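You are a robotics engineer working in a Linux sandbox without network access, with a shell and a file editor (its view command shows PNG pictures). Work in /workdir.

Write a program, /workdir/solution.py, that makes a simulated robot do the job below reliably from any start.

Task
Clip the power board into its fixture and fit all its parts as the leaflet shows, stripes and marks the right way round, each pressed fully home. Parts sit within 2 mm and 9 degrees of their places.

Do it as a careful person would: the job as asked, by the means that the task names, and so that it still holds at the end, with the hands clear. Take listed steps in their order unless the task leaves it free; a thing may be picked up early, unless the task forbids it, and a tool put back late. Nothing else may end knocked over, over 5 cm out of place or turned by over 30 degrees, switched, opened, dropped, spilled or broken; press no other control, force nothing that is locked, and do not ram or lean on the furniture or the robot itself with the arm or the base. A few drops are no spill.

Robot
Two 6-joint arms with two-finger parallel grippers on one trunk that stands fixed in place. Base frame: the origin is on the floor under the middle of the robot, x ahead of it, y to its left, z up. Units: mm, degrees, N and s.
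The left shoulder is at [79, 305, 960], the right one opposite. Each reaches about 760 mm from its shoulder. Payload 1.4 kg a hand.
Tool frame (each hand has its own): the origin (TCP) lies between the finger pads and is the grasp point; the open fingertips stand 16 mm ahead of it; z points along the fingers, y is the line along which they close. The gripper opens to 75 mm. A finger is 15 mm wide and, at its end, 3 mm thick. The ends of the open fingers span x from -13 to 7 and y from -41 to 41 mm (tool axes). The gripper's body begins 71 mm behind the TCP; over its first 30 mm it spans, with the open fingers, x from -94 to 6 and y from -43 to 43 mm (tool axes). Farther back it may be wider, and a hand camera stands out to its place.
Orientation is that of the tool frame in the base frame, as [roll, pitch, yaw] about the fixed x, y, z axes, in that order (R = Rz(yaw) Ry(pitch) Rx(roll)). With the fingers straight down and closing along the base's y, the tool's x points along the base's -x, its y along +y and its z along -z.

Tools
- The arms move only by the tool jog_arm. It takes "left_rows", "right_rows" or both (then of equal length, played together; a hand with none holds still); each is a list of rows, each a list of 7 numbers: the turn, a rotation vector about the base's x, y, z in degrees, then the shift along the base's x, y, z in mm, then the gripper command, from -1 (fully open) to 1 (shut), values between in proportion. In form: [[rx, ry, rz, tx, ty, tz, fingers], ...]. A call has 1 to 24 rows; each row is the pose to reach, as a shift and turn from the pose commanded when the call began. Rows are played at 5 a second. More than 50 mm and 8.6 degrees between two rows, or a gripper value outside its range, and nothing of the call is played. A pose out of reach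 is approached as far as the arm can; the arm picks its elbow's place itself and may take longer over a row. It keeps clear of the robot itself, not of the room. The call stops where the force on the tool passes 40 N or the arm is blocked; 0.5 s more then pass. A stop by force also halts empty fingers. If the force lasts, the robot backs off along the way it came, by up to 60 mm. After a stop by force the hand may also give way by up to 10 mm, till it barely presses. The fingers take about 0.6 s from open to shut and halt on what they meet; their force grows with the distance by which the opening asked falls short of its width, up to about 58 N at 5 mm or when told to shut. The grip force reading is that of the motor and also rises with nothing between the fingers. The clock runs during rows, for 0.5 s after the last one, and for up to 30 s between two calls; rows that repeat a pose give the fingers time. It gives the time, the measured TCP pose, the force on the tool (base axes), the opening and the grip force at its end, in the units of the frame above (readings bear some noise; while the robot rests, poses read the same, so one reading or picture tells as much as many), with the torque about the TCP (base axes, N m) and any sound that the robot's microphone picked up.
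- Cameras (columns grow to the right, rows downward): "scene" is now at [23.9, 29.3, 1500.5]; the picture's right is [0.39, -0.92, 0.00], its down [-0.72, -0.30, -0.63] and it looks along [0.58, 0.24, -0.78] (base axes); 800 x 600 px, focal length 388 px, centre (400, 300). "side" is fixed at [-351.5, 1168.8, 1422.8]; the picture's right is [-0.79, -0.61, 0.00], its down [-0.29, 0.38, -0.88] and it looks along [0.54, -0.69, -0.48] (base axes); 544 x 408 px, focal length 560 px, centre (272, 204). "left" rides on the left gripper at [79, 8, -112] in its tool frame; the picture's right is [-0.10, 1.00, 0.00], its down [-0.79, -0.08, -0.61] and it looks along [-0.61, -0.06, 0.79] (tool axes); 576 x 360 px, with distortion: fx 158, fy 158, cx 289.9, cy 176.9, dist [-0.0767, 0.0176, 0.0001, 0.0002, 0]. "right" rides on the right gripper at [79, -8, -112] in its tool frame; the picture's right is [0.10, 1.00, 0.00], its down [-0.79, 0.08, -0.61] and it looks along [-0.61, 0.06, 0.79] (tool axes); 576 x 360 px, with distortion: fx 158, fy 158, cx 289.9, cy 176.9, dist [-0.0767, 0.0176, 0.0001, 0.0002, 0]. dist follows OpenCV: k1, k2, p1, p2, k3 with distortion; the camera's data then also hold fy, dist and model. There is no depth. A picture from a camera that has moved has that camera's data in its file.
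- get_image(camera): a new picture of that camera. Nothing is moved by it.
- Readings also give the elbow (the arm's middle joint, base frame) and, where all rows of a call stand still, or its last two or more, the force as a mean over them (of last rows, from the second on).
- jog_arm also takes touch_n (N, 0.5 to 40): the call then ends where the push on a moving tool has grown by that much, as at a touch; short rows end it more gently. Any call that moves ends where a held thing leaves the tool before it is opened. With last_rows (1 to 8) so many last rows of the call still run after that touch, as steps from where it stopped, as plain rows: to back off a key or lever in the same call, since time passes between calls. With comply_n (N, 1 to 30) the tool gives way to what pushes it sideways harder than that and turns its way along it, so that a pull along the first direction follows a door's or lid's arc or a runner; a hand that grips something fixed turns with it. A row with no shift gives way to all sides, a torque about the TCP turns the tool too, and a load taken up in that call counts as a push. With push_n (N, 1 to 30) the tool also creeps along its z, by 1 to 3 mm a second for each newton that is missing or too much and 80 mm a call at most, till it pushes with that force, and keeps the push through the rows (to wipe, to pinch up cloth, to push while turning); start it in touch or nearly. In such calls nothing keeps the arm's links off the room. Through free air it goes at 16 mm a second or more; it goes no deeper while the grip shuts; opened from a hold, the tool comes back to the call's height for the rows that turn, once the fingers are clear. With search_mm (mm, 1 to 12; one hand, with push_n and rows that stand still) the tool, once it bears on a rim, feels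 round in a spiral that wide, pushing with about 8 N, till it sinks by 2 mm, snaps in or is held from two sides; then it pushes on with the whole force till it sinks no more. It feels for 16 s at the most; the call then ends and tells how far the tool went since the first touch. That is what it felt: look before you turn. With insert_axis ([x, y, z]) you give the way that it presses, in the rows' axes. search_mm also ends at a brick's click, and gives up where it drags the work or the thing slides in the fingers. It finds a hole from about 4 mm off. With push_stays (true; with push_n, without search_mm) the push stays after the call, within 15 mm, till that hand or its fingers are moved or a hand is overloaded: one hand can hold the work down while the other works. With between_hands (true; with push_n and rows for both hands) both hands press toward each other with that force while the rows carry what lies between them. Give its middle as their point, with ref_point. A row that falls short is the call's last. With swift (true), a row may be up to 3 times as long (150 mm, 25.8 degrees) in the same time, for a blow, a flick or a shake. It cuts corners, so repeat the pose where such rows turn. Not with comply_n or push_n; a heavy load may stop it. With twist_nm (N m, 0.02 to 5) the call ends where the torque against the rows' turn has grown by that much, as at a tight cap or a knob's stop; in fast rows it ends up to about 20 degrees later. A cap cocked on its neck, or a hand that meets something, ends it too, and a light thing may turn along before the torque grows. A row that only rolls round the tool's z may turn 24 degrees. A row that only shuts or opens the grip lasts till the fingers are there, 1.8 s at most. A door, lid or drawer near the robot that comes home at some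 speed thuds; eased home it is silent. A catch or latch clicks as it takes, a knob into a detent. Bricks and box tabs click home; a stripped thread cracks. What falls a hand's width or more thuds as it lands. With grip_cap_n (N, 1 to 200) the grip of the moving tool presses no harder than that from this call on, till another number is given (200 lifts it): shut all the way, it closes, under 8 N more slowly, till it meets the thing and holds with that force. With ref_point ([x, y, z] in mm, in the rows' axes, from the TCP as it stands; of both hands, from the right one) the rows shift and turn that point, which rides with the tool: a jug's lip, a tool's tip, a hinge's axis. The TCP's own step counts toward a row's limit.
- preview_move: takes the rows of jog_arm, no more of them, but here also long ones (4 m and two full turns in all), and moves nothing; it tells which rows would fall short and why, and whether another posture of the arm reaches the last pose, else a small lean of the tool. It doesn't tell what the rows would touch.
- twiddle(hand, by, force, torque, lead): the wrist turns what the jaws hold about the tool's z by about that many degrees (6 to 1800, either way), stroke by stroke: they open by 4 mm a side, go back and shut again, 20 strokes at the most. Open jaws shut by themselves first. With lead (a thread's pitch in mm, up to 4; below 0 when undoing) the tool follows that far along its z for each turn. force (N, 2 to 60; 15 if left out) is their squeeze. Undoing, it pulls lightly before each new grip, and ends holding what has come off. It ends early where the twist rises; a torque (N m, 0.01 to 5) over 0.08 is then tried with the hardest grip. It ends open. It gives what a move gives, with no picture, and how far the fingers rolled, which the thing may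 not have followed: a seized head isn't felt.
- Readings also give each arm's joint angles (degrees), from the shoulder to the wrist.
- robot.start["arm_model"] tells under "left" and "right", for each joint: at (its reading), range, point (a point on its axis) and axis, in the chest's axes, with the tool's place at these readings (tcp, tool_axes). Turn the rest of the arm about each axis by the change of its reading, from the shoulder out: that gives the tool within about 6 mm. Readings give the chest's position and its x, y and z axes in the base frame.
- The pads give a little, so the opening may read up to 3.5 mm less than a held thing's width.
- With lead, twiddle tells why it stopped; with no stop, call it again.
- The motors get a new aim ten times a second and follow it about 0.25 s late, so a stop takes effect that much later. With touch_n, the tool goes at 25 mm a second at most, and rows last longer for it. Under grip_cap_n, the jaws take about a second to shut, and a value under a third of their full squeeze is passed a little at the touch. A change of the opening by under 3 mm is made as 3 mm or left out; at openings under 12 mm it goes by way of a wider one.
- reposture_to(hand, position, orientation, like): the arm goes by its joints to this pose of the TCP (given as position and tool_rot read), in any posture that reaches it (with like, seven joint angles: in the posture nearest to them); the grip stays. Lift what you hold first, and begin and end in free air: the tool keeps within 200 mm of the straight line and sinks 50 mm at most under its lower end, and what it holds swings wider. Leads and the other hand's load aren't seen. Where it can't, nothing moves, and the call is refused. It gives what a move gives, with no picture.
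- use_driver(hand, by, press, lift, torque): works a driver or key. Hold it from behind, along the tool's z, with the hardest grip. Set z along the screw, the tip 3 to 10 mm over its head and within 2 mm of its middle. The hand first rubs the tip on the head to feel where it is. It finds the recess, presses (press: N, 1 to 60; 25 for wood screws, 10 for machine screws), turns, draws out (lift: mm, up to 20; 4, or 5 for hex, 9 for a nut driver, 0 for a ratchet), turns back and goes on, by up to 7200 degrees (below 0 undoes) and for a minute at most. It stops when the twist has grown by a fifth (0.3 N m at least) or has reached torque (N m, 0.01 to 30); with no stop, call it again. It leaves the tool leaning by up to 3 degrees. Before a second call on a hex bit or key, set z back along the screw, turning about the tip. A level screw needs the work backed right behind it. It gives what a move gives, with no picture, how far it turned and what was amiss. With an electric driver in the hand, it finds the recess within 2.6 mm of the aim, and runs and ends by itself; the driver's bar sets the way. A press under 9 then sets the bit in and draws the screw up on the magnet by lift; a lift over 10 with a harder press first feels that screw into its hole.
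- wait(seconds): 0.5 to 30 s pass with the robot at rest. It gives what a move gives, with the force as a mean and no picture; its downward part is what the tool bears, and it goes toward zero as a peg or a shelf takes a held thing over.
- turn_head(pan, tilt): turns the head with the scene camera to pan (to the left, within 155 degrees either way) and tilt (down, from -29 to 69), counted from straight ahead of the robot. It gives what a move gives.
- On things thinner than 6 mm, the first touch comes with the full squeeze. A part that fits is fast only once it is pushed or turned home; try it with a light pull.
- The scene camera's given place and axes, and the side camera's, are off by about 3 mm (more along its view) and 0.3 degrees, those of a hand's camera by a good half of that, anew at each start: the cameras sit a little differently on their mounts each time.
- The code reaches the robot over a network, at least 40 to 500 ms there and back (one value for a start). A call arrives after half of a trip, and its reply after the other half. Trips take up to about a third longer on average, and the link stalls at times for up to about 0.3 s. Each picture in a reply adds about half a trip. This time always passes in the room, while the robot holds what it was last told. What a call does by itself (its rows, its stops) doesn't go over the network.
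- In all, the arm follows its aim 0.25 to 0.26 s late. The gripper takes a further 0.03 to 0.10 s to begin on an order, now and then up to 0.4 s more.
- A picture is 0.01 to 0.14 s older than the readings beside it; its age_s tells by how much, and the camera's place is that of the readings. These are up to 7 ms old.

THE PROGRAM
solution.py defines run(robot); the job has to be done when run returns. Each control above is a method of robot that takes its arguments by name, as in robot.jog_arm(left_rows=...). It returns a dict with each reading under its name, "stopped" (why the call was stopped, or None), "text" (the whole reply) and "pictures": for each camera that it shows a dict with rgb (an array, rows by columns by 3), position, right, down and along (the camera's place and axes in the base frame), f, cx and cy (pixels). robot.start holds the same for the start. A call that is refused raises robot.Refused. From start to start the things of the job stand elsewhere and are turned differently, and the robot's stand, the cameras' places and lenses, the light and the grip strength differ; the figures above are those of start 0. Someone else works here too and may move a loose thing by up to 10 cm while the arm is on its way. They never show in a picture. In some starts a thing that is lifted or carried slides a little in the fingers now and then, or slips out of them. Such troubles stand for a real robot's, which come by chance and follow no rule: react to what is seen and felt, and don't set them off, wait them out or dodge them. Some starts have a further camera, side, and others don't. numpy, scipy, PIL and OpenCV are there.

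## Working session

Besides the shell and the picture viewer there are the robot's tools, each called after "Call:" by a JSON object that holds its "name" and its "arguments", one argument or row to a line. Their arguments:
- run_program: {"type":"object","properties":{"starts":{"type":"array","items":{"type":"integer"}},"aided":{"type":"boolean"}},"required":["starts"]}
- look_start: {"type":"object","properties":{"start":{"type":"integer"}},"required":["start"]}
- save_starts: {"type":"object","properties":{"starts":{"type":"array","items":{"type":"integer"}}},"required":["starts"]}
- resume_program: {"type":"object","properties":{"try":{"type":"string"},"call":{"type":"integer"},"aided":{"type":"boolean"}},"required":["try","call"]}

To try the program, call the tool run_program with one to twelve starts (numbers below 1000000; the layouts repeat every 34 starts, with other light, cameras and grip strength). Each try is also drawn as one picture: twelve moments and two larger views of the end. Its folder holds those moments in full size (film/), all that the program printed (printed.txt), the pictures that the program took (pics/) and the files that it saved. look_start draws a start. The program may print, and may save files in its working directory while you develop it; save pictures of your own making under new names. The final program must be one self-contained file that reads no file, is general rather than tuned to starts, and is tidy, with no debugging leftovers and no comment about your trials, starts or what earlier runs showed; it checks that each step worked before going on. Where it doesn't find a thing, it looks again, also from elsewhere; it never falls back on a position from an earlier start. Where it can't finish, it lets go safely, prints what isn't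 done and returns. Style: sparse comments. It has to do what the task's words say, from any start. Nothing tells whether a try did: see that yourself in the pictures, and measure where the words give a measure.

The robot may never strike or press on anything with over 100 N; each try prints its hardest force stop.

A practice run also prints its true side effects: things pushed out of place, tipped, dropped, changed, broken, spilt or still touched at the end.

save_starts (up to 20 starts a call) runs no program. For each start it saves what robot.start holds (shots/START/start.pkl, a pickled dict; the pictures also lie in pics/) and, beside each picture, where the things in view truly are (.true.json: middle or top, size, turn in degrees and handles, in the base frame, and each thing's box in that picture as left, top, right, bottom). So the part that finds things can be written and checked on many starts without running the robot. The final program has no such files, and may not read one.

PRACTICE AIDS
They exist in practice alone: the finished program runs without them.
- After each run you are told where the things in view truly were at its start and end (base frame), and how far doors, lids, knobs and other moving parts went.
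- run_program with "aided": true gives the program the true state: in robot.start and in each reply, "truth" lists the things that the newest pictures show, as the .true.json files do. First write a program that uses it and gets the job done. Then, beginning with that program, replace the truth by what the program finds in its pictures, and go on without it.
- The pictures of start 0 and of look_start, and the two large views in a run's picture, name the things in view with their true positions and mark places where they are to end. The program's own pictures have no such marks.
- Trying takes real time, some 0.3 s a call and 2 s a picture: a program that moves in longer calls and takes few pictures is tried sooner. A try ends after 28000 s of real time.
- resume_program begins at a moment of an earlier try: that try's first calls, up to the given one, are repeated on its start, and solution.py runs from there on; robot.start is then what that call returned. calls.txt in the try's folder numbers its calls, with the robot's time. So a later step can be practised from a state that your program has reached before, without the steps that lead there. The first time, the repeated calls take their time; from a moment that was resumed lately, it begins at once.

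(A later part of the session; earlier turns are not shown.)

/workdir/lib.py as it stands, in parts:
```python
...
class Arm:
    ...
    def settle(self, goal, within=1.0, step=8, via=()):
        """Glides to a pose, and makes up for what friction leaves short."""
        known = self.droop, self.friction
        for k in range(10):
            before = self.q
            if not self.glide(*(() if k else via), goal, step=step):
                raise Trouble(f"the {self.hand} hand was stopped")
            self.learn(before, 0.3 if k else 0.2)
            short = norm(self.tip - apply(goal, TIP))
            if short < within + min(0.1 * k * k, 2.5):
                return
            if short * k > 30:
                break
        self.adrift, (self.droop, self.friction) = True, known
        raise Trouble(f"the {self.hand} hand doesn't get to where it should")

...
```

Call:
{"name": "run_program", "arguments": {
  "starts": [137,138,140,141,142,143,144,147,148,149,150,151],
  "aided": true
}}

```text
start 137: the program ran to its end; ended at 2626 s after 1534 calls; force stops 0; side effects: none; picture: runs/049_start137/film.png
truly, at the start (base frame, mm): power board middle [641.0, 305.0, 763.0], turned 50.0 degrees; signal header middle [251.0, -128.0, 746.0], turned 116.0 degrees; small capacitor middle [327.0, -495.0, 748.0], turned 49.0 degrees; small capacitor middle [565.0, -225.0, 748.0], turned -29.0 degrees; board relay middle [522.0, -321.0, 753.0], turned 16.0 degrees; board relay middle [410.0, -136.0, 756.0], turned -145.0 degrees; ring choke middle [371.0, 81.0, 756.0], turned -137.0 degrees; transformer middle [321.0, -22.0, 759.0], turned -173.0 degrees; three-way terminal middle [633.0, -29.0, 747.0], turned -152.0 degrees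; four-way terminal middle [507.0, -134.0, 749.0], turned -108.0 degrees; large capacitor middle [322.0, 125.0, 752.0], turned -65.0 degrees; large capacitor middle [463.0, -36.0, 754.0], turned 150.0 degrees; finned regulator middle [214.0, -460.0, 751.0], turned -119.0 degrees; cartridge fuse middle [194.0, -394.0, 745.0], turned -160.0 degrees; front left swing clip middle [466.0, 44.0, 759.0], turned to 0.0 degrees (shut 0.0, open 90.0); front right swing clip middle [413.0, -167.0, 759.0], turned to 0.0 degrees (shut 0.0, open 90.0)
truly, at the end (base frame, mm): power board middle [470.0, -69.0, 760.0], turned -104.0 degrees; signal header middle [444.0, -148.0, 757.0], turned -104.0 degrees; small capacitor middle [450.0, -123.0, 762.0], turned 75.0 degrees; small capacitor middle [456.0, -98.0, 762.0], turned -102.0 degrees; board relay middle [421.0, -77.0, 759.0], turned -104.0 degrees; board relay middle [430.0, -39.0, 759.0], turned -103.0 degrees; ring choke middle [479.0, -3.0, 763.0], turned -103.0 degrees; transformer middle [499.0, -97.0, 765.0], turned -104.0 degrees; three-way terminal middle [441.0, 4.0, 759.0], turned -105.0 degrees; four-way terminal middle [411.0, -120.0, 759.0], turned -104.0 degrees; large capacitor middle [520.0, -12.0, 769.0], turned -104.0 degrees; large capacitor middle [512.0, -47.0, 770.0], turned -104.0 degrees; finned regulator middle [488.0, -146.0, 768.0], turned -104.0 degrees; cartridge fuse middle [467.0, -53.0, 766.0], turned 76.0 degrees; wide kitting plate middle [379.0, -356.0, 749.0], turned -104.0 degrees
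truly, parts that move: front left swing clip turns from 0 (shut) to 90 (open) degrees: 0 at the start, 0 to 90 on the way, 90 at the end; front right swing clip turns from 0 (shut) to 90 (open) degrees: 0 at the start, 0 to 90 on the way, 90 at the end; back right swing clip turns from 0 (shut) to 90 (open) degrees: 0 at the start, 0 to 90 on the way, 90 at the end; back left swing clip turns from 0 (shut) to 90 (open) degrees: 0 at the start, 0 to 90 on the way, 90 at the end

start 138: the program ran to its end; ended at 4358 s after 1718 calls; force stops 0; side effects: pb big2 is still touched; picture: runs/049_start138/film.png
truly, at the start (base frame, mm): power board middle [474.0, 330.0, 767.0], turned 65.0 degrees; signal header middle [305.0, -77.0, 746.0], turned -134.0 degrees; small capacitor middle [694.0, -66.0, 748.0], turned -51.0 degrees; small capacitor middle [608.0, -195.0, 748.0], turned 1.0 degrees; board relay middle [412.0, -99.0, 753.0], turned -104.0 degrees; board relay middle [576.0, -382.0, 753.0], turned -93.0 degrees; ring choke middle [260.0, 61.0, 756.0], turned 105.0 degrees; transformer middle [337.0, -352.0, 759.0], turned -155.0 degrees; three-way terminal middle [224.0, 409.0, 747.0], turned 72.0 degrees; four-way terminal middle [573.0, 20.0, 747.0], turned 79.0 degrees; large capacitor middle [430.0, 102.0, 754.0], turned -80.0 degrees; large capacitor middle [243.0, 272.0, 752.0], turned 82.0 degrees; finned regulator middle [268.0, -275.0, 751.0], turned -75.0 degrees; cartridge fuse middle [347.0, 111.0, 761.0], turned -106.0 degrees; front left swing clip middle [401.0, 184.0, 759.0], turned to 0.0 degrees (shut 0.0, open 90.0); front right swing clip middle [408.0, -33.0, 759.0], turned to 0.0 degrees (shut 0.0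, open 90.0)
truly, at the end (base frame, mm): power board middle [436.0, 77.0, 760.0], turned -88.0 degrees; signal header middle [432.0, -7.0, 757.0], turned -89.0 degrees; small capacitor middle [431.0, 44.0, 762.0], turned -87.0 degrees; small capacitor middle [431.0, 19.0, 762.0], turned 92.0 degrees; board relay middle [390.0, 96.0, 759.0], turned -90.0 degrees; board relay middle [391.0, 56.0, 759.0], turned -88.0 degrees; ring choke middle [427.0, 143.0, 763.0], turned 92.0 degrees; transformer middle [472.0, 58.0, 765.0], turned -87.0 degrees; three-way terminal middle [388.0, 139.0, 759.0], turned -88.0 degrees; four-way terminal middle [392.0, 11.0, 759.0], turned -89.0 degrees; large capacitor middle [470.0, 109.0, 770.0], turned -88.0 degrees; large capacitor middle [470.0, 146.0, 815.0], turned -89.0 degrees; finned regulator middle [474.0, 8.0, 768.0], turned -87.0 degrees; cartridge fuse middle [429.0, 93.0, 766.0], turned 92.0 degrees; back left swing clip middle [461.0, 183.0, 759.0], turned to 90.0 degrees (shut 0.0, open 90.0); front left swing clip middle [405.0, 181.0, 759.0], turned to 90.0 degrees (shut 0.0, open 90.0)
truly, parts that move: front left swing clip turns from 0 (shut) to 90 (open) degrees: 0 at the start, 0 to 90 on the way, 90 at the end; front right swing clip turns from 0 (shut) to 90 (open) degrees: 0 at the start, 0 to 90 on the way, 90 at the end; back right swing clip turns from 0 (shut) to 90 (open) degrees: 0 at the start, 0 to 90 on the way, 90 at the end; back left swing clip turns from 0 (shut) to 90 (open) degrees: 0 at the start, 0 to 90 on the way, 90 at the end

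start 140: the program ran to its end; ended at 3132 s after 1407 calls; force stops 0; side effects: none; picture: runs/049_start140/film.png
truly, at the start (base frame, mm): power board middle [605.0, 404.0, 766.0], turned -110.0 degrees; signal header middle [460.0, -381.0, 746.0], turned 174.0 degrees; small capacitor middle [443.0, -20.0, 749.0], turned 24.0 degrees; small capacitor middle [415.0, 34.0, 749.0], turned 60.0 degrees; board relay middle [199.0, -202.0, 753.0], turned -128.0 degrees; board relay middle [484.0, -227.0, 753.0], turned -66.0 degrees; ring choke middle [581.0, 189.0, 756.0], turned -68.0 degrees; transformer middle [359.0, -411.0, 759.0], turned 85.0 degrees; three-way terminal middle [299.0, 253.0, 747.0], turned -106.0 degrees; four-way terminal middle [217.0, -79.0, 747.0], turned -34.0 degrees; large capacitor middle [479.0, 225.0, 752.0], turned 23.0 degrees; large capacitor middle [465.0, 94.0, 754.0], turned 126.0 degrees; finned regulator middle [508.0, -148.0, 751.0], turned -59.0 degrees; cartridge fuse middle [407.0, -60.0, 757.0], turned -103.0 degrees; front left swing clip middle [423.0, 169.0, 759.0], turned to 0.0 degrees (shut 0.0, open 90.0); back left swing clip middle [485.0, 155.0, 759.0], turned to 0.0 degrees (shut 0.0, open 90.0)
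truly, at the end (base frame, mm): power board middle [430.0, 56.0, 760.0], turned -103.0 degrees; signal header middle [404.0, -24.0, 757.0], turned -102.0 degrees; small capacitor middle [416.0, 27.0, 762.0], turned -106.0 degrees; small capacitor middle [410.0, 2.0, 762.0], turned 75.0 degrees; board relay middle [381.0, 47.0, 759.0], turned -102.0 degrees; board relay middle [389.0, 86.0, 759.0], turned -103.0 degrees; ring choke middle [437.0, 122.0, 763.0], turned -103.0 degrees; transformer middle [459.0, 28.0, 765.0], turned -103.0 degrees; three-way terminal middle [399.0, 128.0, 759.0], turned -103.0 degrees; four-way terminal middle [370.0, 4.0, 759.0], turned -103.0 degrees; large capacitor middle [478.0, 115.0, 770.0], turned -103.0 degrees; large capacitor middle [471.0, 79.0, 770.0], turned -103.0 degrees; finned regulator middle [448.0, -20.0, 768.0], turned -103.0 degrees; cartridge fuse middle [426.0, 73.0, 766.0], turned 77.0 degrees; narrow kitting plate middle [390.0, 378.0, 744.0], turned -103.0 degrees
truly, parts that move: front left swing clip turns from 0 (shut) to 90 (open) degrees: 0 at the start, 0 to 90 on the way, 90 at the end; back left swing clip turns from 0 (shut) to 90 (open) degrees: 0 at the start, 0 to 90 on the way, 90 at the end; front right swing clip turns from 0 (shut) to 90 (open) degrees: 0 at the start, 0 to 90 on the way, 90 at the end; back right swing clip turns from 0 (shut) to 90 (open) degrees: 0 at the start, 0 to 90 on the way, 90 at the end

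start 141: the program ran to its end; ended at 4488 s after 2093 calls; force stops 1, the hardest at 40 N; side effects: none; picture: runs/049_start141/film.png
truly, at the start (base frame, mm): power board middle [619.0, 277.0, 767.0], turned -119.0 degrees; signal header middle [285.0, -306.0, 746.0], turned 33.0 degrees; small capacitor middle [321.0, -498.0, 748.0], turned 169.0 degrees; small capacitor middle [275.0, -216.0, 748.0], turned -94.0 degrees; board relay middle [427.0, -195.0, 753.0], turned 53.0 degrees; board relay middle [295.0, -81.0, 753.0], turned -129.0 degrees; ring choke middle [438.0, 152.0, 756.0], turned -124.0 degrees; transformer middle [319.0, -142.0, 759.0], turned 15.0 degrees; three-way terminal middle [299.0, 214.0, 747.0], turned -100.0 degrees; four-way terminal middle [252.0, -413.0, 747.0], turned 73.0 degrees; large capacitor middle [344.0, 109.0, 752.0], turned 158.0 degrees; large capacitor middle [426.0, -33.0, 754.0], turned 5.0 degrees; finned regulator middle [640.0, -94.0, 751.0], turned 173.0 degrees; cartridge fuse middle [340.0, 3.0, 745.0], turned -23.0 degrees; front left swing clip middle [454.0, 80.0, 759.0], turned to 0.0 degrees (shut 0.0, open 90.0); narrow kitting plate middle [400.0, 284.0, 744.0], turned -97.0 degrees
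truly, at the end (base frame, mm): power board middle [473.0, -32.0, 760.0], turned -97.0 degrees; signal header middle [456.0, -114.0, 757.0], turned -98.0 degrees; small capacitor middle [459.0, -88.0, 762.0], turned 81.0 degrees; small capacitor middle [462.0, -63.0, 762.0], turned -92.0 degrees; board relay middle [430.0, -7.0, 759.0], turned -96.0 degrees; board relay middle [425.0, -46.0, 759.0], turned -97.0 degrees; ring choke middle [473.0, 34.0, 763.0], turned -96.0 degrees; transformer middle [505.0, -56.0, 765.0], turned -97.0 degrees; three-way terminal middle [435.0, 37.0, 759.0], turned -96.0 degrees; four-way terminal middle [420.0, -90.0, 759.0], turned -97.0 degrees; large capacitor middle [515.0, 31.0, 770.0], turned -97.0 degrees; large capacitor middle [511.0, -4.0, 769.0], turned -97.0 degrees; finned regulator middle [500.0, -106.0, 768.0], turned -97.0 degrees; cartridge fuse middle [468.0, -15.0, 766.0], turned -97.0 degrees
truly, parts that move: front left swing clip turns from 0 (shut) to 90 (open) degrees: 0 at the start, 0 to 90 on the way, 90 at the end; front right swing clip turns from 0 (shut) to 90 (open) degrees: 0 at the start, 0 to 90 on the way, 90 at the end; back right swing clip turns from 0 (shut) to 90 (open) degrees: 0 at the start, 0 to 90 on the way, 90 at the end; back left swing clip turns from 0 (shut) to 90 (open) degrees: 0 at the start, 0 to 90 on the way, 90 at the end

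start 142: the program ran to its end; ended at 4816 s after 1772 calls; force stops 0; side effects: pb transformer is still touched; picture: runs/049_start142/film.png
truly, at the start (base frame, mm): power board middle [561.0, 343.0, 766.0], turned 91.0 degrees; signal header middle [368.0, -201.0, 746.0], turned 106.0 degrees; small capacitor middle [562.0, -204.0, 748.0], turned -50.0 degrees; small capacitor middle [526.0, -120.0, 749.0], turned -27.0 degrees; board relay middle [532.0, -49.0, 754.0], turned 175.0 degrees; board relay middle [639.0, -75.0, 753.0], turned 165.0 degrees; ring choke middle [315.0, 112.0, 756.0], turned 139.0 degrees; transformer middle [673.0, -147.0, 759.0], turned 50.0 degrees; three-way terminal middle [525.0, 138.0, 747.0], turned -14.0 degrees; four-way terminal middle [405.0, -337.0, 747.0], turned -40.0 degrees; large capacitor middle [623.0, 46.0, 752.0], turned -118.0 degrees; large capacitor middle [376.0, -110.0, 752.0], turned -156.0 degrees; finned regulator middle [570.0, -121.0, 754.0], turned 102.0 degrees; cartridge fuse middle [531.0, -7.0, 746.0], turned -7.0 degrees; front left swing clip middle [477.0, 52.0, 759.0], turned to 0.0 degrees (shut 0.0, open 90.0); narrow kitting plate middle [379.0, 239.0, 744.0], turned -84.0 degrees
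truly, at the end (base frame, mm): power board middle [521.0, -53.0, 760.0], turned -84.0 degrees; signal header middle [523.0, -137.0, 757.0], turned -84.0 degrees; small capacitor middle [517.0, -85.0, 762.0], turned -85.0 degrees; small capacitor middle [520.0, -111.0, 762.0], turned 100.0 degrees; board relay middle [477.0, -77.0, 759.0], turned -83.0 degrees; board relay middle [473.0, -38.0, 759.0], turned -84.0 degrees; ring choke middle [506.0, 12.0, 763.0], turned 97.0 degrees; transformer middle [113.0, 15.0, 161.0], turned -174.0 degrees; three-way terminal middle [468.0, 6.0, 759.0], turned -83.0 degrees; four-way terminal middle [482.0, -122.0, 759.0], turned -84.0 degrees; large capacitor middle [623.0, 46.0, 752.0], turned -118.0 degrees; large capacitor middle [376.0, -110.0, 752.0], turned -156.0 degrees; finned regulator middle [377.0, -286.0, 751.0], turned 41.0 degrees; cartridge fuse middle [512.0, -38.0, 766.0], turned -84.0 degrees; front left swing clip middle [481.0, 49.0, 759.0], turned to 90.0 degrees (shut 0.0, open 90.0); back left swing clip middle [537.0, 55.0, 759.0], turned to 90.0 degrees (shut 0.0, open 90.0)
truly, parts that move: front left swing clip turns from 0 (shut) to 90 (open) degrees: 0 at the start, 0 to 90 on the way, 90 at the end; front right swing clip turns from 0 (shut) to 90 (open) degrees: 0 at the start, 0 to 90 on the way, 90 at the end; back right swing clip turns from 0 (shut) to 90 (open) degrees: 0 at the start, 0 to 90 on the way, 90 at the end; back left swing clip turns from 0 (shut) to 90 (open) degrees: 0 at the start, 0 to 90 on the way, 90 at the end

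start 143: the program ran to its end; ended at 5007 s after 1613 calls; force stops 0; side effects: pb mains on the floor; picture: runs/049_start143/film.png
truly, at the start (base frame, mm): power board middle [637.0, 318.0, 767.0], turned -96.0 degrees; signal header middle [509.0, -159.0, 746.0], turned 50.0 degrees; small capacitor middle [304.0, 9.0, 748.0], turned -88.0 degrees; small capacitor middle [310.0, -42.0, 748.0], turned -95.0 degrees; board relay middle [626.0, -321.0, 753.0], turned 119.0 degrees; board relay middle [479.0, -36.0, 754.0], turned -144.0 degrees; ring choke middle [337.0, -17.0, 756.0], turned 96.0 degrees; transformer middle [607.0, -198.0, 759.0], turned -127.0 degrees; three-way terminal middle [512.0, 496.0, 747.0], turned 146.0 degrees; four-way terminal middle [387.0, -448.0, 747.0], turned -150.0 degrees; large capacitor middle [338.0, 449.0, 752.0], turned -3.0 degrees; large capacitor middle [342.0, 153.0, 752.0], turned -102.0 degrees; finned regulator middle [297.0, -233.0, 751.0], turned 178.0 degrees; cartridge fuse middle [330.0, -114.0, 745.0], turned -176.0 degrees; front left swing clip middle [450.0, 107.0, 759.0], turned to 0.0 degrees (shut 0.0, open 90.0); front right swing clip middle [447.0, -111.0, 759.0], turned to 0.0 degrees (shut 0.0, open 90.0)
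truly, at the end (base frame, mm): power board middle [480.0, -3.0, 760.0], turned -91.0 degrees; signal header middle [472.0, -86.0, 757.0], turned -92.0 degrees; small capacitor middle [472.0, -59.0, 762.0], turned 85.0 degrees; small capacitor middle [472.0, -34.0, 762.0], turned -92.0 degrees; board relay middle [434.0, -21.0, 759.0], turned -91.0 degrees; board relay middle [434.0, 18.0, 759.0], turned -91.0 degrees; ring choke middle [474.0, 64.0, 763.0], turned 89.0 degrees; transformer middle [607.0, -198.0, 759.0], turned -127.0 degrees; three-way terminal middle [-225.0, -253.0, 7.0], turned 22.0 degrees; four-way terminal middle [433.0, -66.0, 759.0], turned -91.0 degrees; large capacitor middle [338.0, 449.0, 752.0], turned -3.0 degrees; large capacitor middle [342.0, 153.0, 752.0], turned -102.0 degrees; finned regulator middle [297.0, -233.0, 751.0], turned 178.0 degrees; cartridge fuse middle [473.0, 14.0, 766.0], turned 89.0 degrees; front right swing clip middle [451.0, -108.0, 759.0], turned to 90.0 degrees (shut 0.0, open 90.0); back right swing clip middle [507.0, -108.0, 759.0], turned to 90.0 degrees (shut 0.0, open 90.0)
truly, parts that move: front left swing clip turns from 0 (shut) to 90 (open) degrees: 0 at the start, 0 to 90 on the way, 90 at the end; front right swing clip turns from 0 (shut) to 90 (open) degrees: 0 at the start, 0 to 90 on the way, 90 at the end; back left swing clip turns from 0 (shut) to 90 (open) degrees: 0 at the start, 0 to 90 on the way, 90 at the end; back right swing clip turns from 0 (shut) to 90 (open) degrees: 0 at the start, 0 to 90 on the way, 90 at the end

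start 144: the program ran to its end; ended at 4184 s after 1832 calls; force stops 2, the hardest at 42 N; side effects: none; picture: runs/049_start144/film.png
truly, at the start (base frame, mm): power board middle [499.0, 489.0, 764.0], turned -91.0 degrees; signal header middle [437.0, 74.0, 748.0], turned 101.0 degrees; small capacitor middle [429.0, 242.0, 749.0], turned 56.0 degrees; small capacitor middle [615.0, -12.0, 748.0], turned -80.0 degrees; board relay middle [468.0, 316.0, 754.0], turned -76.0 degrees; board relay middle [638.0, 185.0, 753.0], turned 17.0 degrees; ring choke middle [255.0, 260.0, 756.0], turned -156.0 degrees; transformer middle [580.0, 265.0, 759.0], turned 104.0 degrees; three-way terminal middle [445.0, 678.0, 747.0], turned -90.0 degrees; four-way terminal middle [539.0, 73.0, 747.0], turned -35.0 degrees; large capacitor middle [320.0, 272.0, 752.0], turned -20.0 degrees; large capacitor middle [292.0, 338.0, 752.0], turned -37.0 degrees; finned regulator middle [727.0, 20.0, 751.0], turned -120.0 degrees; cartridge fuse middle [307.0, 59.0, 745.0], turned -31.0 degrees; front left swing clip middle [410.0, 334.0, 759.0], turned to 0.0 degrees (shut 0.0, open 90.0); back left swing clip middle [473.0, 347.0, 759.0], turned to 0.0 degrees (shut 0.0, open 90.0)
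truly, at the end (base frame, mm): power board middle [464.0, 234.0, 760.0], turned -78.0 degrees; signal header middle [474.0, 151.0, 757.0], turned -77.0 degrees; small capacitor middle [463.0, 201.0, 762.0], turned -78.0 degrees; small capacitor middle [468.0, 177.0, 762.0], turned 102.0 degrees; board relay middle [422.0, 206.0, 759.0], turned -78.0 degrees; board relay middle [414.0, 244.0, 759.0], turned -78.0 degrees; ring choke middle [443.0, 297.0, 763.0], turned -78.0 degrees; transformer middle [502.0, 222.0, 765.0], turned -78.0 degrees; three-way terminal middle [405.0, 287.0, 759.0], turned -78.0 degrees; four-way terminal middle [432.0, 162.0, 759.0], turned -77.0 degrees; large capacitor middle [500.0, 272.0, 773.0], turned -78.0 degrees; large capacitor middle [511.0, 319.0, 766.0], turned -70.0 degrees; finned regulator middle [513.0, 173.0, 768.0], turned -77.0 degrees; cartridge fuse middle [454.0, 248.0, 766.0], turned 102.0 degrees; back left swing clip middle [470.0, 342.0, 759.0], turned to 90.0 degrees (shut 0.0, open 90.0); back right swing clip middle [514.0, 137.0, 759.0], turned to 90.0 degrees (shut 0.0, open 90.0)
truly, parts that move: front left swing clip turns from 0 (shut) to 90 (open) degrees: 0 at the start, 0 to 90 on the way, 90 at the end; back left swing clip turns from 0 (shut) to 90 (open) degrees: 0 at the start, 0 to 90 on the way, 90 at the end; front right swing clip turns from 0 (shut) to 90 (open) degrees: 0 at the start, 0 to 90 on the way, 90 at the end; back right swing clip turns from 0 (shut) to 90 (open) degrees: 0 at the start, 0 to 90 on the way, 90 at the end

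start 147: the program ran to its end; ended at 3462 s after 1618 calls; force stops 0; side effects: none; picture: runs/049_start147/film.png
truly, at the start (base frame, mm): power board middle [460.0, 534.0, 763.0], turned 89.0 degrees; signal header middle [345.0, -175.0, 746.0], turned -14.0 degrees; small capacitor middle [285.0, -23.0, 748.0], turned 109.0 degrees; small capacitor middle [572.0, 61.0, 748.0], turned -46.0 degrees; board relay middle [308.0, 90.0, 753.0], turned -6.0 degrees; board relay middle [426.0, 145.0, 754.0], turned -23.0 degrees; ring choke middle [536.0, 329.0, 756.0], turned 10.0 degrees; transformer middle [637.0, -216.0, 759.0], turned 143.0 degrees; three-way terminal middle [155.0, 577.0, 747.0], turned 113.0 degrees; four-way terminal middle [570.0, -62.0, 748.0], turned 117.0 degrees; large capacitor middle [317.0, 462.0, 752.0], turned 168.0 degrees; large capacitor middle [184.0, 330.0, 752.0], turned 74.0 degrees; finned regulator middle [619.0, -37.0, 751.0], turned -177.0 degrees; cartridge fuse middle [579.0, 118.0, 745.0], turned 153.0 degrees; front left swing clip middle [373.0, 230.0, 759.0], turned to 0.0 degrees (shut 0.0, open 90.0); back left swing clip middle [435.0, 246.0, 759.0], turned to 0.0 degrees (shut 0.0, open 90.0)
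truly, at the end (base frame, mm): power board middle [432.0, 132.0, 760.0], turned -75.0 degrees; signal header middle [446.0, 49.0, 757.0], turned -76.0 degrees; small capacitor middle [439.0, 75.0, 762.0], turned 105.0 degrees; small capacitor middle [433.0, 99.0, 762.0], turned -75.0 degrees; board relay middle [392.0, 102.0, 759.0], turned -75.0 degrees; board relay middle [382.0, 140.0, 759.0], turned -76.0 degrees; ring choke middle [408.0, 194.0, 763.0], turned -76.0 degrees; transformer middle [470.0, 122.0, 765.0], turned -75.0 degrees; three-way terminal middle [371.0, 182.0, 759.0], turned -75.0 degrees; four-way terminal middle [404.0, 58.0, 759.0], turned -75.0 degrees; large capacitor middle [448.0, 206.0, 769.0], turned -75.0 degrees; large capacitor middle [458.0, 171.0, 769.0], turned -75.0 degrees; finned regulator middle [484.0, 73.0, 768.0], turned -75.0 degrees; cartridge fuse middle [421.0, 146.0, 766.0], turned 105.0 degrees; narrow kitting plate middle [249.0, 400.0, 744.0], turned -75.0 degrees; board rest middle [437.0, 447.0, 748.0], turned -55.0 degrees
truly, parts that move: front left swing clip turns from 0 (shut) to 90 (open) degrees: 0 at the start, 0 to 90 on the way, 90 at the end; back left swing clip turns from 0 (shut) to 90 (open) degrees: 0 at the start, 0 to 90 on the way, 90 at the end; front right swing clip turns from 0 (shut) to 90 (open) degrees: 0 at the start, 0 to 90 on the way, 90 at the end; back right swing clip turns from 0 (shut) to 90 (open) degrees: 0 at the start, 0 to 90 on the way, 90 at the end

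start 148: the program ran to its end; ended at 3016 s after 1582 calls; force stops 0; side effects: none; picture: runs/049_start148/film.png
truly, at the start (base frame, mm): power board middle [517.0, 380.0, 762.0], turned 48.0 degrees; signal header middle [712.0, -151.0, 746.0], turned 108.0 degrees; small capacitor middle [491.0, -29.0, 749.0], turned 16.0 degrees; small capacitor middle [479.0, -124.0, 748.0], turned -75.0 degrees; board relay middle [402.0, -291.0, 753.0], turned 106.0 degrees; board relay middle [539.0, -15.0, 748.0], turned 117.0 degrees; ring choke middle [292.0, 25.0, 756.0], turned -111.0 degrees; transformer middle [653.0, 60.0, 759.0], turned -93.0 degrees; three-way terminal middle [610.0, 181.0, 747.0], turned 71.0 degrees; four-way terminal middle [352.0, -235.0, 747.0], turned 0.0 degrees; large capacitor middle [356.0, -2.0, 752.0], turned 53.0 degrees; large capacitor middle [403.0, -132.0, 752.0], turned 47.0 degrees; finned regulator middle [669.0, -96.0, 751.0], turned -13.0 degrees; cartridge fuse middle [659.0, -367.0, 745.0], turned 56.0 degrees; front right swing clip middle [476.0, -64.0, 759.0], turned to 0.0 degrees (shut 0.0, open 90.0); wide kitting plate middle [526.0, -249.0, 749.0], turned -79.0 degrees
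truly, at the end (base frame, mm): power board middle [486.0, 49.0, 760.0], turned -78.0 degrees; signal header middle [496.0, -34.0, 757.0], turned -76.0 degrees; small capacitor middle [491.0, -9.0, 762.0], turned 103.0 degrees; small capacitor middle [486.0, 16.0, 762.0], turned -79.0 degrees; board relay middle [445.0, 21.0, 759.0], turned -79.0 degrees; board relay middle [437.0, 59.0, 759.0], turned -79.0 degrees; ring choke middle [466.0, 112.0, 763.0], turned -78.0 degrees; transformer middle [524.0, 37.0, 765.0], turned -79.0 degrees; three-way terminal middle [428.0, 102.0, 759.0], turned -78.0 degrees; four-way terminal middle [454.0, -23.0, 759.0], turned -78.0 degrees; large capacitor middle [514.0, 88.0, 769.0], turned -78.0 degrees; large capacitor middle [507.0, 123.0, 769.0], turned -78.0 degrees; finned regulator middle [535.0, -13.0, 768.0], turned -78.0 degrees; cartridge fuse middle [476.0, 63.0, 766.0], turned 102.0 degrees; narrow kitting plate middle [319.0, 326.0, 744.0], turned -79.0 degrees
truly, parts that move: front right swing clip turns from 0 (shut) to 90 (open) degrees: 0 at the start, 0 to 90 on the way, 90 at the end; front left swing clip turns from 0 (shut) to 90 (open) degrees: 0 at the start, 0 to 90 on the way, 90 at the end; back left swing clip turns from 0 (shut) to 90 (open) degrees: 0 at the start, 0 to 90 on the way, 90 at the end; back right swing clip turns from 0 (shut) to 90 (open) degrees: 0 at the start, 0 to 90 on the way, 90 at the end

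start 149: the program ran to its end; ended at 1081 s after 254 calls; force stops 0; side effects: none; picture: runs/049_start149/film.png
truly, at the start (base frame, mm): power board middle [715.0, 42.0, 765.0], turned 77.0 degrees; signal header middle [403.0, -430.0, 746.0], turned -91.0 degrees; small capacitor middle [358.0, -185.0, 748.0], turned 76.0 degrees; small capacitor middle [258.0, -425.0, 748.0], turned -114.0 degrees; board relay middle [228.0, -669.0, 753.0], turned 160.0 degrees; board relay middle [210.0, -429.0, 753.0], turned 93.0 degrees; ring choke middle [347.0, -262.0, 756.0], turned 75.0 degrees; transformer middle [280.0, -300.0, 759.0], turned -37.0 degrees; three-way terminal middle [480.0, 39.0, 747.0], turned -128.0 degrees; four-way terminal middle [565.0, -575.0, 747.0], turned 162.0 degrees; large capacitor middle [541.0, -311.0, 754.0], turned 142.0 degrees; large capacitor middle [440.0, -61.0, 752.0], turned 110.0 degrees; finned regulator middle [512.0, -356.0, 754.0], turned -37.0 degrees; cartridge fuse middle [624.0, -359.0, 745.0], turned -139.0 degrees; front right swing clip middle [422.0, -359.0, 759.0], turned to 0.0 degrees (shut 0.0, open 90.0); wide kitting plate middle [331.0, -531.0, 749.0], turned -118.0 degrees
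truly, at the end (base frame, mm): power board middle [715.0, 42.0, 765.0], turned 77.0 degrees; signal header middle [403.0, -430.0, 746.0], turned -91.0 degrees; small capacitor middle [358.0, -185.0, 748.0], turned 76.0 degrees; small capacitor middle [258.0, -425.0, 748.0], turned -114.0 degrees; board relay middle [228.0, -669.0, 753.0], turned 160.0 degrees; board relay middle [210.0, -429.0, 753.0], turned 93.0 degrees; ring choke middle [347.0, -262.0, 756.0], turned 75.0 degrees; transformer middle [280.0, -300.0, 759.0], turned -37.0 degrees; three-way terminal middle [480.0, 39.0, 747.0], turned -128.0 degrees; four-way terminal middle [565.0, -575.0, 747.0], turned 162.0 degrees; large capacitor middle [439.0, -123.0, 752.0], turned 30.0 degrees; large capacitor middle [440.0, -61.0, 752.0], turned 110.0 degrees; finned regulator middle [512.0, -355.0, 755.0], turned -31.0 degrees; cartridge fuse middle [624.0, -359.0, 745.0], turned -139.0 degrees; back left swing clip middle [591.0, -208.0, 759.0], turned to 0.0 degrees (shut 0.0, open 90.0); front left swing clip middle [537.0, -174.0, 759.0], turned to 6.1 degrees (shut 0.0, open 90.0)
truly, parts that move: front right swing clip turns from 0 (shut) to 90 (open) degrees: 0 at the start, 0 to 0 on the way, 0 at the end; front left swing clip turns from 0 (shut) to 90 (open) degrees: 0 at the start, 0 to 6.1 on the way, 6.1 at the end; back left swing clip turns from 0 (shut) to 90 (open) degrees: 0 at the start, 0 to 0 on the way, 0 at the end; back right swing clip turns from 0 (shut) to 90 (open) degrees: 0 at the start, 0 to 0 on the way, 0 at the end
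failed empty the fixture

start 150: the program ran to its end; ended at 3382 s after 1694 calls; force stops 1, the hardest at 40 N; side effects: none; picture: runs/049_start150/film.png
truly, at the start (base frame, mm): power board middle [528.0, 434.0, 767.0], turned -60.0 degrees; signal header middle [545.0, -21.0, 746.0], turned -81.0 degrees; small capacitor middle [417.0, 107.0, 749.0], turned 47.0 degrees; small capacitor middle [502.0, -220.0, 748.0], turned 91.0 degrees; board relay middle [505.0, -86.0, 753.0], turned -36.0 degrees; board relay middle [210.0, -25.0, 753.0], turned -16.0 degrees; ring choke middle [211.0, 374.0, 756.0], turned -94.0 degrees; transformer middle [244.0, 45.0, 759.0], turned 163.0 degrees; three-way terminal middle [302.0, 531.0, 747.0], turned 156.0 degrees; four-way terminal middle [349.0, -67.0, 749.0], turned 37.0 degrees; large capacitor middle [386.0, 119.0, 754.0], turned 0.0 degrees; large capacitor middle [227.0, 528.0, 752.0], turned -80.0 degrees; finned regulator middle [593.0, -193.0, 751.0], turned -30.0 degrees; cartridge fuse middle [444.0, 24.0, 746.0], turned -93.0 degrees; front left swing clip middle [367.0, 195.0, 759.0], turned to 0.0 degrees (shut 0.0, open 90.0); back left swing clip middle [431.0, 196.0, 759.0], turned to 0.0 degrees (shut 0.0, open 90.0)
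truly, at the end (base frame, mm): power board middle [400.0, 87.0, 760.0], turned -89.0 degrees; signal header middle [395.0, 3.0, 757.0], turned -90.0 degrees; small capacitor middle [394.0, 55.0, 762.0], turned -88.0 degrees; small capacitor middle [394.0, 30.0, 762.0], turned 91.0 degrees; board relay middle [354.0, 106.0, 759.0], turned -90.0 degrees; board relay middle [355.0, 67.0, 759.0], turned -89.0 degrees; ring choke middle [392.0, 152.0, 763.0], turned -89.0 degrees; transformer middle [435.0, 67.0, 765.0], turned -90.0 degrees; three-way terminal middle [354.0, 150.0, 759.0], turned -89.0 degrees; four-way terminal middle [355.0, 22.0, 759.0], turned -89.0 degrees; large capacitor middle [435.0, 119.0, 769.0], turned -89.0 degrees; large capacitor middle [435.0, 155.0, 769.0], turned -89.0 degrees; finned regulator middle [437.0, 17.0, 768.0], turned -89.0 degrees; cartridge fuse middle [393.0, 103.0, 766.0], turned -89.0 degrees; narrow kitting plate middle [287.0, 390.0, 744.0], turned -89.0 degrees
truly, parts that move: front left swing clip turns from 0 (shut) to 90 (open) degrees: 0 at the start, 0 to 90 on the way, 90 at the end; back left swing clip turns from 0 (shut) to 90 (open) degrees: 0 at the start, 0 to 90 on the way, 90 at the end; front right swing clip turns from 0 (shut) to 90 (open) degrees: 0 at the start, 0 to 90 on the way, 90 at the end; back right swing clip turns from 0 (shut) to 90 (open) degrees: 0 at the start, 0 to 90 on the way, 90 at the end

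start 151: the program ran to its end; ended at 3836 s after 1972 calls; force stops 0; side effects: pb big2 is still touched; picture: runs/049_start151/film.png
truly, at the start (base frame, mm): power board middle [607.0, 344.0, 765.0], turned 58.0 degrees; signal header middle [420.0, -438.0, 746.0], turned 145.0 degrees; small capacitor middle [245.0, -371.0, 748.0], turned -8.0 degrees; small capacitor middle [497.0, -131.0, 748.0], turned 78.0 degrees; board relay middle [280.0, -35.0, 753.0], turned 151.0 degrees; board relay middle [538.0, -186.0, 753.0], turned -94.0 degrees; ring choke middle [465.0, 175.0, 756.0], turned 5.0 degrees; transformer middle [573.0, -130.0, 759.0], turned 106.0 degrees; three-way terminal middle [247.0, 97.0, 747.0], turned -84.0 degrees; four-way terminal middle [198.0, -418.0, 747.0], turned -162.0 degrees; large capacitor middle [419.0, -7.0, 754.0], turned 143.0 degrees; large capacitor middle [310.0, 187.0, 752.0], turned 108.0 degrees; finned regulator middle [216.0, -188.0, 751.0], turned 11.0 degrees; cartridge fuse middle [387.0, -108.0, 753.0], turned 66.0 degrees; front left swing clip middle [415.0, 141.0, 759.0], turned to 0.0 degrees (shut 0.0, open 90.0); back left swing clip middle [478.0, 129.0, 759.0], turned to 0.0 degrees (shut 0.0, open 90.0)
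truly, at the end (base frame, mm): power board middle [426.0, 28.0, 760.0], turned -101.0 degrees; signal header middle [404.0, -53.0, 757.0], turned -99.0 degrees; small capacitor middle [409.0, -27.0, 762.0], turned 80.0 degrees; small capacitor middle [413.0, -2.0, 762.0], turned -100.0 degrees; board relay middle [385.0, 56.0, 759.0], turned -102.0 degrees; board relay middle [377.0, 18.0, 759.0], turned -101.0 degrees; ring choke middle [432.0, 94.0, 763.0], turned -101.0 degrees; transformer middle [457.0, 3.0, 765.0], turned -96.0 degrees; three-way terminal middle [393.0, 99.0, 759.0], turned -101.0 degrees; four-way terminal middle [369.0, -27.0, 759.0], turned -101.0 degrees; large capacitor middle [460.0, 260.0, 752.0], turned -129.0 degrees; large capacitor middle [301.0, 104.0, 880.0], turned 6.0 degrees; finned regulator middle [448.0, -48.0, 768.0], turned -100.0 degrees; cartridge fuse middle [422.0, 45.0, 766.0], turned -101.0 degrees; front left swing clip middle [418.0, 136.0, 759.0], turned to 90.0 degrees (shut 0.0, open 90.0); back left swing clip middle [473.0, 126.0, 759.0], turned to 90.0 degrees (shut 0.0, open 90.0)
truly, parts that move: front left swing clip turns from 0 (shut) to 90 (open) degrees: 0 at the start, 0 to 90 on the way, 90 at the end; back left swing clip turns from 0 (shut) to 90 (open) degrees: 0 at the start, 0 to 90 on the way, 90 at the end; front right swing clip turns from 0 (shut) to 90 (open) degrees: 0 at the start, 0 to 90 on the way, 90 at the end; back right swing clip turns from 0 (shut) to 90 (open) degrees: 0 at the start, 0 to 90 on the way, 90 at the end
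```

```bash
cd /workdir; awk 'NR%8==0' mem.log | tr '\n' ';'; echo; cat sm.py; python sm.py 049 | sed "s/ !heard: snap'\]//g; s/@go_on_to.fill.fit_part//g; s/capacitor/cap/g; s/ \[[-0-9 ]*\]//g; s/ !arm//g; s/ hand doesn't get to where it should/ short/g" | cut -c1-1500
```

```text
13:59:16 2288 7.53;14:15:17 2417 4.93;14:31:18 2547 3.18;14:47:18 2349 2.30;15:03:18 2381 1.94;15:19:19 2408 1.58;15:35:19 2253 1.17;15:51:20 2419 1.33;16:07:20 1789 1.71;16:23:21 1408 1.00;
import sys,glob,re
for run in sorted(glob.glob(f'runs/{sys.argv[1]}*')):
    print('#',run[5:],end='')
    txt=open(run+'/log.txt').read()
    for l in txt.split('\n'):
        if m:=re.match(r'(\d+) == (\w+) ?(.*?) call (\d+)',l): print(f' {m[2]}@{m[1]}',end='');last=l
        elif m:=re.match(r'\d+ TROUBLE (?:the )?(.*)',l): print(f' <{m[1]}>',end='')
        elif 'FAILED' in l: print(' FAILED',end='')
        elif '!!' in l: print(' !'+('arm' if 'other arm' in l else 'body' if 'body' in l else 'joint' if 'joint' in l else l.split('!!')[1][3:60]),end='')
    print(' |',last.split('call')[1]);
    for m in re.finditer(r'(File "[^\n]*\n[^\n]*\n(?:[ ~^]*\n)?\w*(Error|Refused)[^\n]*)',txt): print(m[1])
# 049_start137 0@0 1@115 2@315 3@397 4@418 5@433 6@470 7@484 8@600 9@734 10@869 11@935 12@1073 13@1216 14@1304 15@1383 16@1512 17@1621 !stopped in row 1 (left hand): the held thing left the too <left hand lost its hold @meet.travel.follow> 18@1793 !stopped in row 3 (left hand): the arm was blocked; the co <left short @insert.push_home.dab> 19@2100 20@2296 <large cap doesn't go in > 21@2594 22@2612 end@2626 |  1534 cpu 459 MB 262
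# 049_start138 0@0 1@85 <large cap is not where it was @set_aside.pick.check> <large cap is not where it was @attempt.clear_fixture.check> <large cap is not where it was @attempt.clear_fixture.check> <large cap is not where it was @set_aside.pick.check> <large cap is not where it was @attempt.clear_fixture.check> <large cap is not where it was @attempt.clear_fixture.check> <large cap is not where it was @attempt.clear_fixture.check> <large cap is not where it was @attempt.clear_fixture.check> <header is not where it was @attempt.clear_fixture.check> 2@1810 3@1851 4@1866 5@1882 6@1897 7@1921 8@2068 9@2139 10@2208 <choke is not where it was @fill.fit_part.check> 11@2343 12@2503 <small cap doesn't go in > 13@2734 14@2865 15@2943 16@3064 17@3222 18@3546 19@3663 <large cap doesn't go in > <large cap doesn't go in > 20@4166 <left short @insert.push_home.dab> FAILED |  1622 cpu 1580 MB 288
# 049_start140 0@0 1@128 <large cap is not where it was @set_aside.pick.check> <large cap is not where it was @attempt.clear_fixture.check> <large cap is not where it was @attempt.clear_fixture.check> 2@1264 3@1312 4@1324 5@1339 6@1354 7@1376 8@1485 9@1586 10@1669 11@1724 12@1840 13@1963 14@2022 15@2106 16@2221 17@2352 18@2422 19@2588 <right short @insert.push_home.dab> 20@2779 !stopped in row 3 (right hand): the arm was blocked; the c <right short @insert.push_home.dab> <large cap doesn't go in > 21@3107 22@3125 end@3132 |  1407 cpu 1108 MB 284
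# 049_start141 0@0 1@83 <fuse is not where it was @attempt.clear_fixture.check> 2@383 3@438 4@454 5@474 6@516 7@534 8@700 <header has to be gripped anew @attempt.go_on_to.fill> <header has to be gripped anew @attempt.go_on_to.fill> 9@1011 10@1176 <choke doesn't go in > <choke doesn't go in > 11@1420 12@1605 <small cap doesn't go in > <small cap doesn't go in > <small cap doesn't go in > 13@2494 !stopped in row 4 (right hand): the force on the tool pass 14@2570 <relay is not where it was @fill.fit_part.check> 15@2750 16@3019 17@3144 18@3224 19@3407 20@3644 !stopped in row 12 (left hand): the held thing left the to <left hand lost its hold @meet.travel.follow> <right short @fit_part.fetch.pick> !stopped in row 3 (right hand): the arm was blocked; the c <right short @insert.push_home.dab> <large cap doesn't go in > <right short @insert.push_home.dab> 21@4457 22@4478 end@4488 |  2093 cpu 882 MB 271
# 049_start142 0@0 1@118 2@334 3@390 4@419 5@446 6@472 7@492 8@606 9@748 10@861 11@1019 <small cap doesn't go in > 12@1272 13@1396 14@1477 15@1540 16@1660 17@1786 <transformer doesn't go in > <transformer doesn't sit right @fill.fit_part.insert> !heard: thud', 'stopped in row 5 (left hand): the held thi <left hand lost its hold @meet.travel.follow> <no transformer is to be seen > <no transformer is to be seen > <no transformer is to be seen > <no transformer is to be seen > FAILED |  895 cpu 294 MB 276
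# 049_start143 0@0 1@80 2@192 3@252 4@269 5@286 6@327 7@344 8@518 9@685 10@782 11@842 12@977 13@1106 14@1178 15@1274 16@1394 !heard: thud', 'stopped in row 4 (right hand): the held th <right hand lost its hold @meet.travel.follow> !heard: thud, thud'] <no three-way terminal is to be seen > <no three-way terminal is to be seen > <no three-way terminal is to be seen > FAILED |  672 cpu 291 MB 231
# 049_start144 0@0 1@103 <relay is not where it was @attempt.clear_fixture.check> <fuse is not where it was @clear_fixture.set_aside.pick> 2@452 3@498 4@517 5@534 6@554 7@594 8@753 9@880 10@1019 11@1084 12@1285 <right arm has no clear way @insert.make_way.park> <right arm has no clear way @insert.make_way.park> <right arm has no clear way @put_down.make_way.park> 13@1412 14@1475 15@1550 16@1743 17@1916 18@2002 <regulator is not where it was @set_aside.put_down.check> 19@2322 <large cap doesn't go in > <large cap doesn't go in > <large cap doesn't go in > <large cap doesn't go in > <large cap doesn't go in > <large cap is not where it was @set_aside.put_down.check> <large cap is not where it was @fill.fit_part.check> <large cap doesn't go in > 20@3798 !stopped in row 2 (left hand): the force on the tool passe !stopped in row 3 (left hand): the force on the tool passe <large cap doesn't sit right @fill.fit_part.insert> FAILED |  1633 cpu 784 MB 301
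# 049_start147 0@0 1@86 2@129 3@170 4@185 5@203 6@218 7@242 8@1011 9@1150 !stopped in row 3 (right hand): the arm was blocked (hand  <fuse doesn't sit right @fill.fit_part.insert> 10@1314 11@1392 12@1621 <small cap is not where it was @fill.fit_part.check> 13@1945 !heard: thud', 'stopped in row 7 (left hand): the held thi <left hand lost its hold @meet.travel.follow> 14@2025 15@2170 16@2354 17@2501 18@2573 19@2735 <left short @insert.push_home.dab> !heard: pop'] <large cap doesn't go in > !heard: pop'] 20@3087 <right hand got no hold of the large cap > <right hand got no hold of the large cap > 21@3441 22@3456 end@3462 |  1618 cpu 892 MB 288
# 049_start148 0@0 1@89 2@194 3@236 4@272 5@288 6@317 7@336 8@470 9@588 10@717 11@789 12@962 <fuse doesn't sit right @fill.fit_part.insert> <fuse doesn't sit right @fill.fit_part.insert> 13@1310 14@1406 15@1471 16@1583 <right short @fill.fit_part.insert> <right short @fill.fit_part.insert> <relay doesn't sit right @fill.fit_part.insert> 17@2003 18@2076 19@2211 <large cap doesn't go in > <left short @insert.push_home.dab> 20@2627 <large cap doesn't go in > <left short @insert.push_home.dab> 21@2989 22@3009 end@3016 |  1582 cpu 471 MB 274
# 049_start149 0@0 1@103 <header is not where it was @attempt.clear_fixture.check> <header is not where it was @set_aside.pick.check> <fuse is not where it was @attempt.clear_fixture.check> <header is not where it was @attempt.clear_fixture.check> <fuse is not where it was @clear_fixture.set_aside.pick> <regulator is not where it was @attempt.clear_fixture.check> <header is not where it was @clear_fixture.set_aside.pick> <fuse is not where it was @clear_fixture.set_aside.pick> <header is not where it was @set_aside.pick.check> <regulator is not where it was @attempt.clear_fixture.check> FAILED |  45 cpu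 42 MB 213
# 049_start150 0@0 1@126 2@282 3@315 4@331 5@346 6@364 7@386 8@603 <header has to be gripped anew @attempt.go_on_to.fill> 9@849 <fuse doesn't sit right @fill.fit_part.insert> <fuse doesn't sit right @fill.fit_part.insert> 10@1185 11@1247 12@1385 13@1535 14@1606 <relay is not where it was @fill.fit_part.check> 15@1778 !stopped in row 3 (right hand): the force on the tool pass 16@2058 17@2215 <transformer doesn't go in > <transformer doesn't go in > 18@2621 19@2765 20@2879 <large cap doesn't go in > <right short @insert.push_home.dab> <large cap is not where it was @set_aside.put_down.check> 21@3359 22@3376 end@3382 |  1694 cpu 693 MB 275
# 049_start151 0@0 1@78 2@199 3@276 4@294 5@310 6@326 7@349 8@511 9@680 10@911 <fuse doesn't sit right @fill.fit_part.insert> <fuse doesn't sit right @fill.fit_part.insert> 11@1192 12@1506 13@1630 14@1702 15@1765 !body 16@1885 !stopped in row 3 (right hand): the arm was blocked; the c <right short @insert.push_home.dab> !stopped in row 3 (right hand): the arm was blocked; the c <right short @insert.push_home.dab> <relay doesn't sit right @fill.fit_part.insert> 17@2467 <transformer doesn't go in > 18@2711 <regulator doesn't go in > 19@3060 <left short @insert.push_home.dab> <large cap doesn't go in > <large cap doesn't go in > FAILED |  1523 cpu 615 MB 265
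```

```bash
cd /workdir; pkill -f "sleep 120"; ls runs/049_start142 | grep -v "^fit\|^shot\|^state\|^scene\|^odd" | tr '\n' ' '; cat lg.py; for s in 137 141 142 143 147; do echo "# $s"; grep -n "left the too\|held thing" runs/049_start$s/log.txt | cut -c1-260; done; head -c 600 runs/049_start142/calls.txt; df -h /workdir | tail -1
```

```text
calls.txt film film.png learn.txt log.txt pics printed.txt solution.py import sys,glob,re
run=sorted(glob.glob(f'runs/{sys.argv[1]}*'))[0] if not glob.glob(f'runs/{sys.argv[1]}') else f'runs/{sys.argv[1]}';a,b=map(float,sys.argv[2:4]);drop=sys.argv[4] if len(sys.argv)>4 else 'board 0|fixture 0|furn'
dabs=[]
for l in open(run+'/log.txt'):
    m=re.match(r'(\d+) ',l)
    if m: t=int(m[1])
    if not a<=t<=b or re.search(drop,l): continue
    l=re.sub(r'\s+',' ',l).replace('[ ','[').replace('np.int64','').replace('array','').replace('. ',' ').replace('.]',']').replace('-0 ','0 ').replace(', ',',').replace(' 0.',' .').replace('-0.','-.')
    if ' dab ' in l: dabs.append(l);continue
    if dabs: print(dabs[-1],'z:',' '.join(d.split(']')[1].split()[-1] for d in dabs[:-1]));dabs=[]
    print(l[:170])
# 137
669:1646   !! ['stopped in row 1 (left hand): the held thing left the tool; the commanded pose is now the measured one']
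# 141
1396:3831   !! ['stopped in row 12 (left hand): the held thing left the tool; the commanded pose is now the measured one']
# 142
771:2168   !! ['heard: thud', 'stopped in row 5 (left hand): the held thing left the tool; the commanded pose is now the measured one']
# 143
515:1470   !! ['heard: thud', 'stopped in row 4 (right hand): the held thing left the tool; the commanded pose is now the measured one']
# 147
544:1976   !! ['heard: thud', 'stopped in row 7 (left hand): the held thing left the tool; the commanded pose is now the measured one']
1 4.3 s jog_arm
2 7.9 s jog_arm
3 9.3 s turn_head
4 9.6 s get_image
5 21.9 s jog_arm
6 22.2 s get_image
7 22.9 s get_image
8 27.1 s jog_arm
9 27.4 s get_image
10 30.4 s jog_arm
11 30.8 s get_image
12 34.2 s jog_arm
13 34.5 s get_image
14 39.5 s jog_arm
15 39.8 s get_image
16 42.8 s jog_arm
17 43.1 s get_image
18 46.0 s jog_arm
19 46.3 s get_image
20 52.2 s jog_arm
21 54.0 s jog_arm
22 58.7 s jog_arm
23 59.0 s get_image
24 59.8 s get_image
25 62.9 s jog_arm
26 63.2 s get_image
27 65.9 s jog_arm
28 66.2 s get_image
29 69.3 s jog_arm
30 69.6 s get_image
31 75.0 s jog_arm
32 75.3 s get_image
33 77/dev/vda        252G   14G   68G  17% /
```

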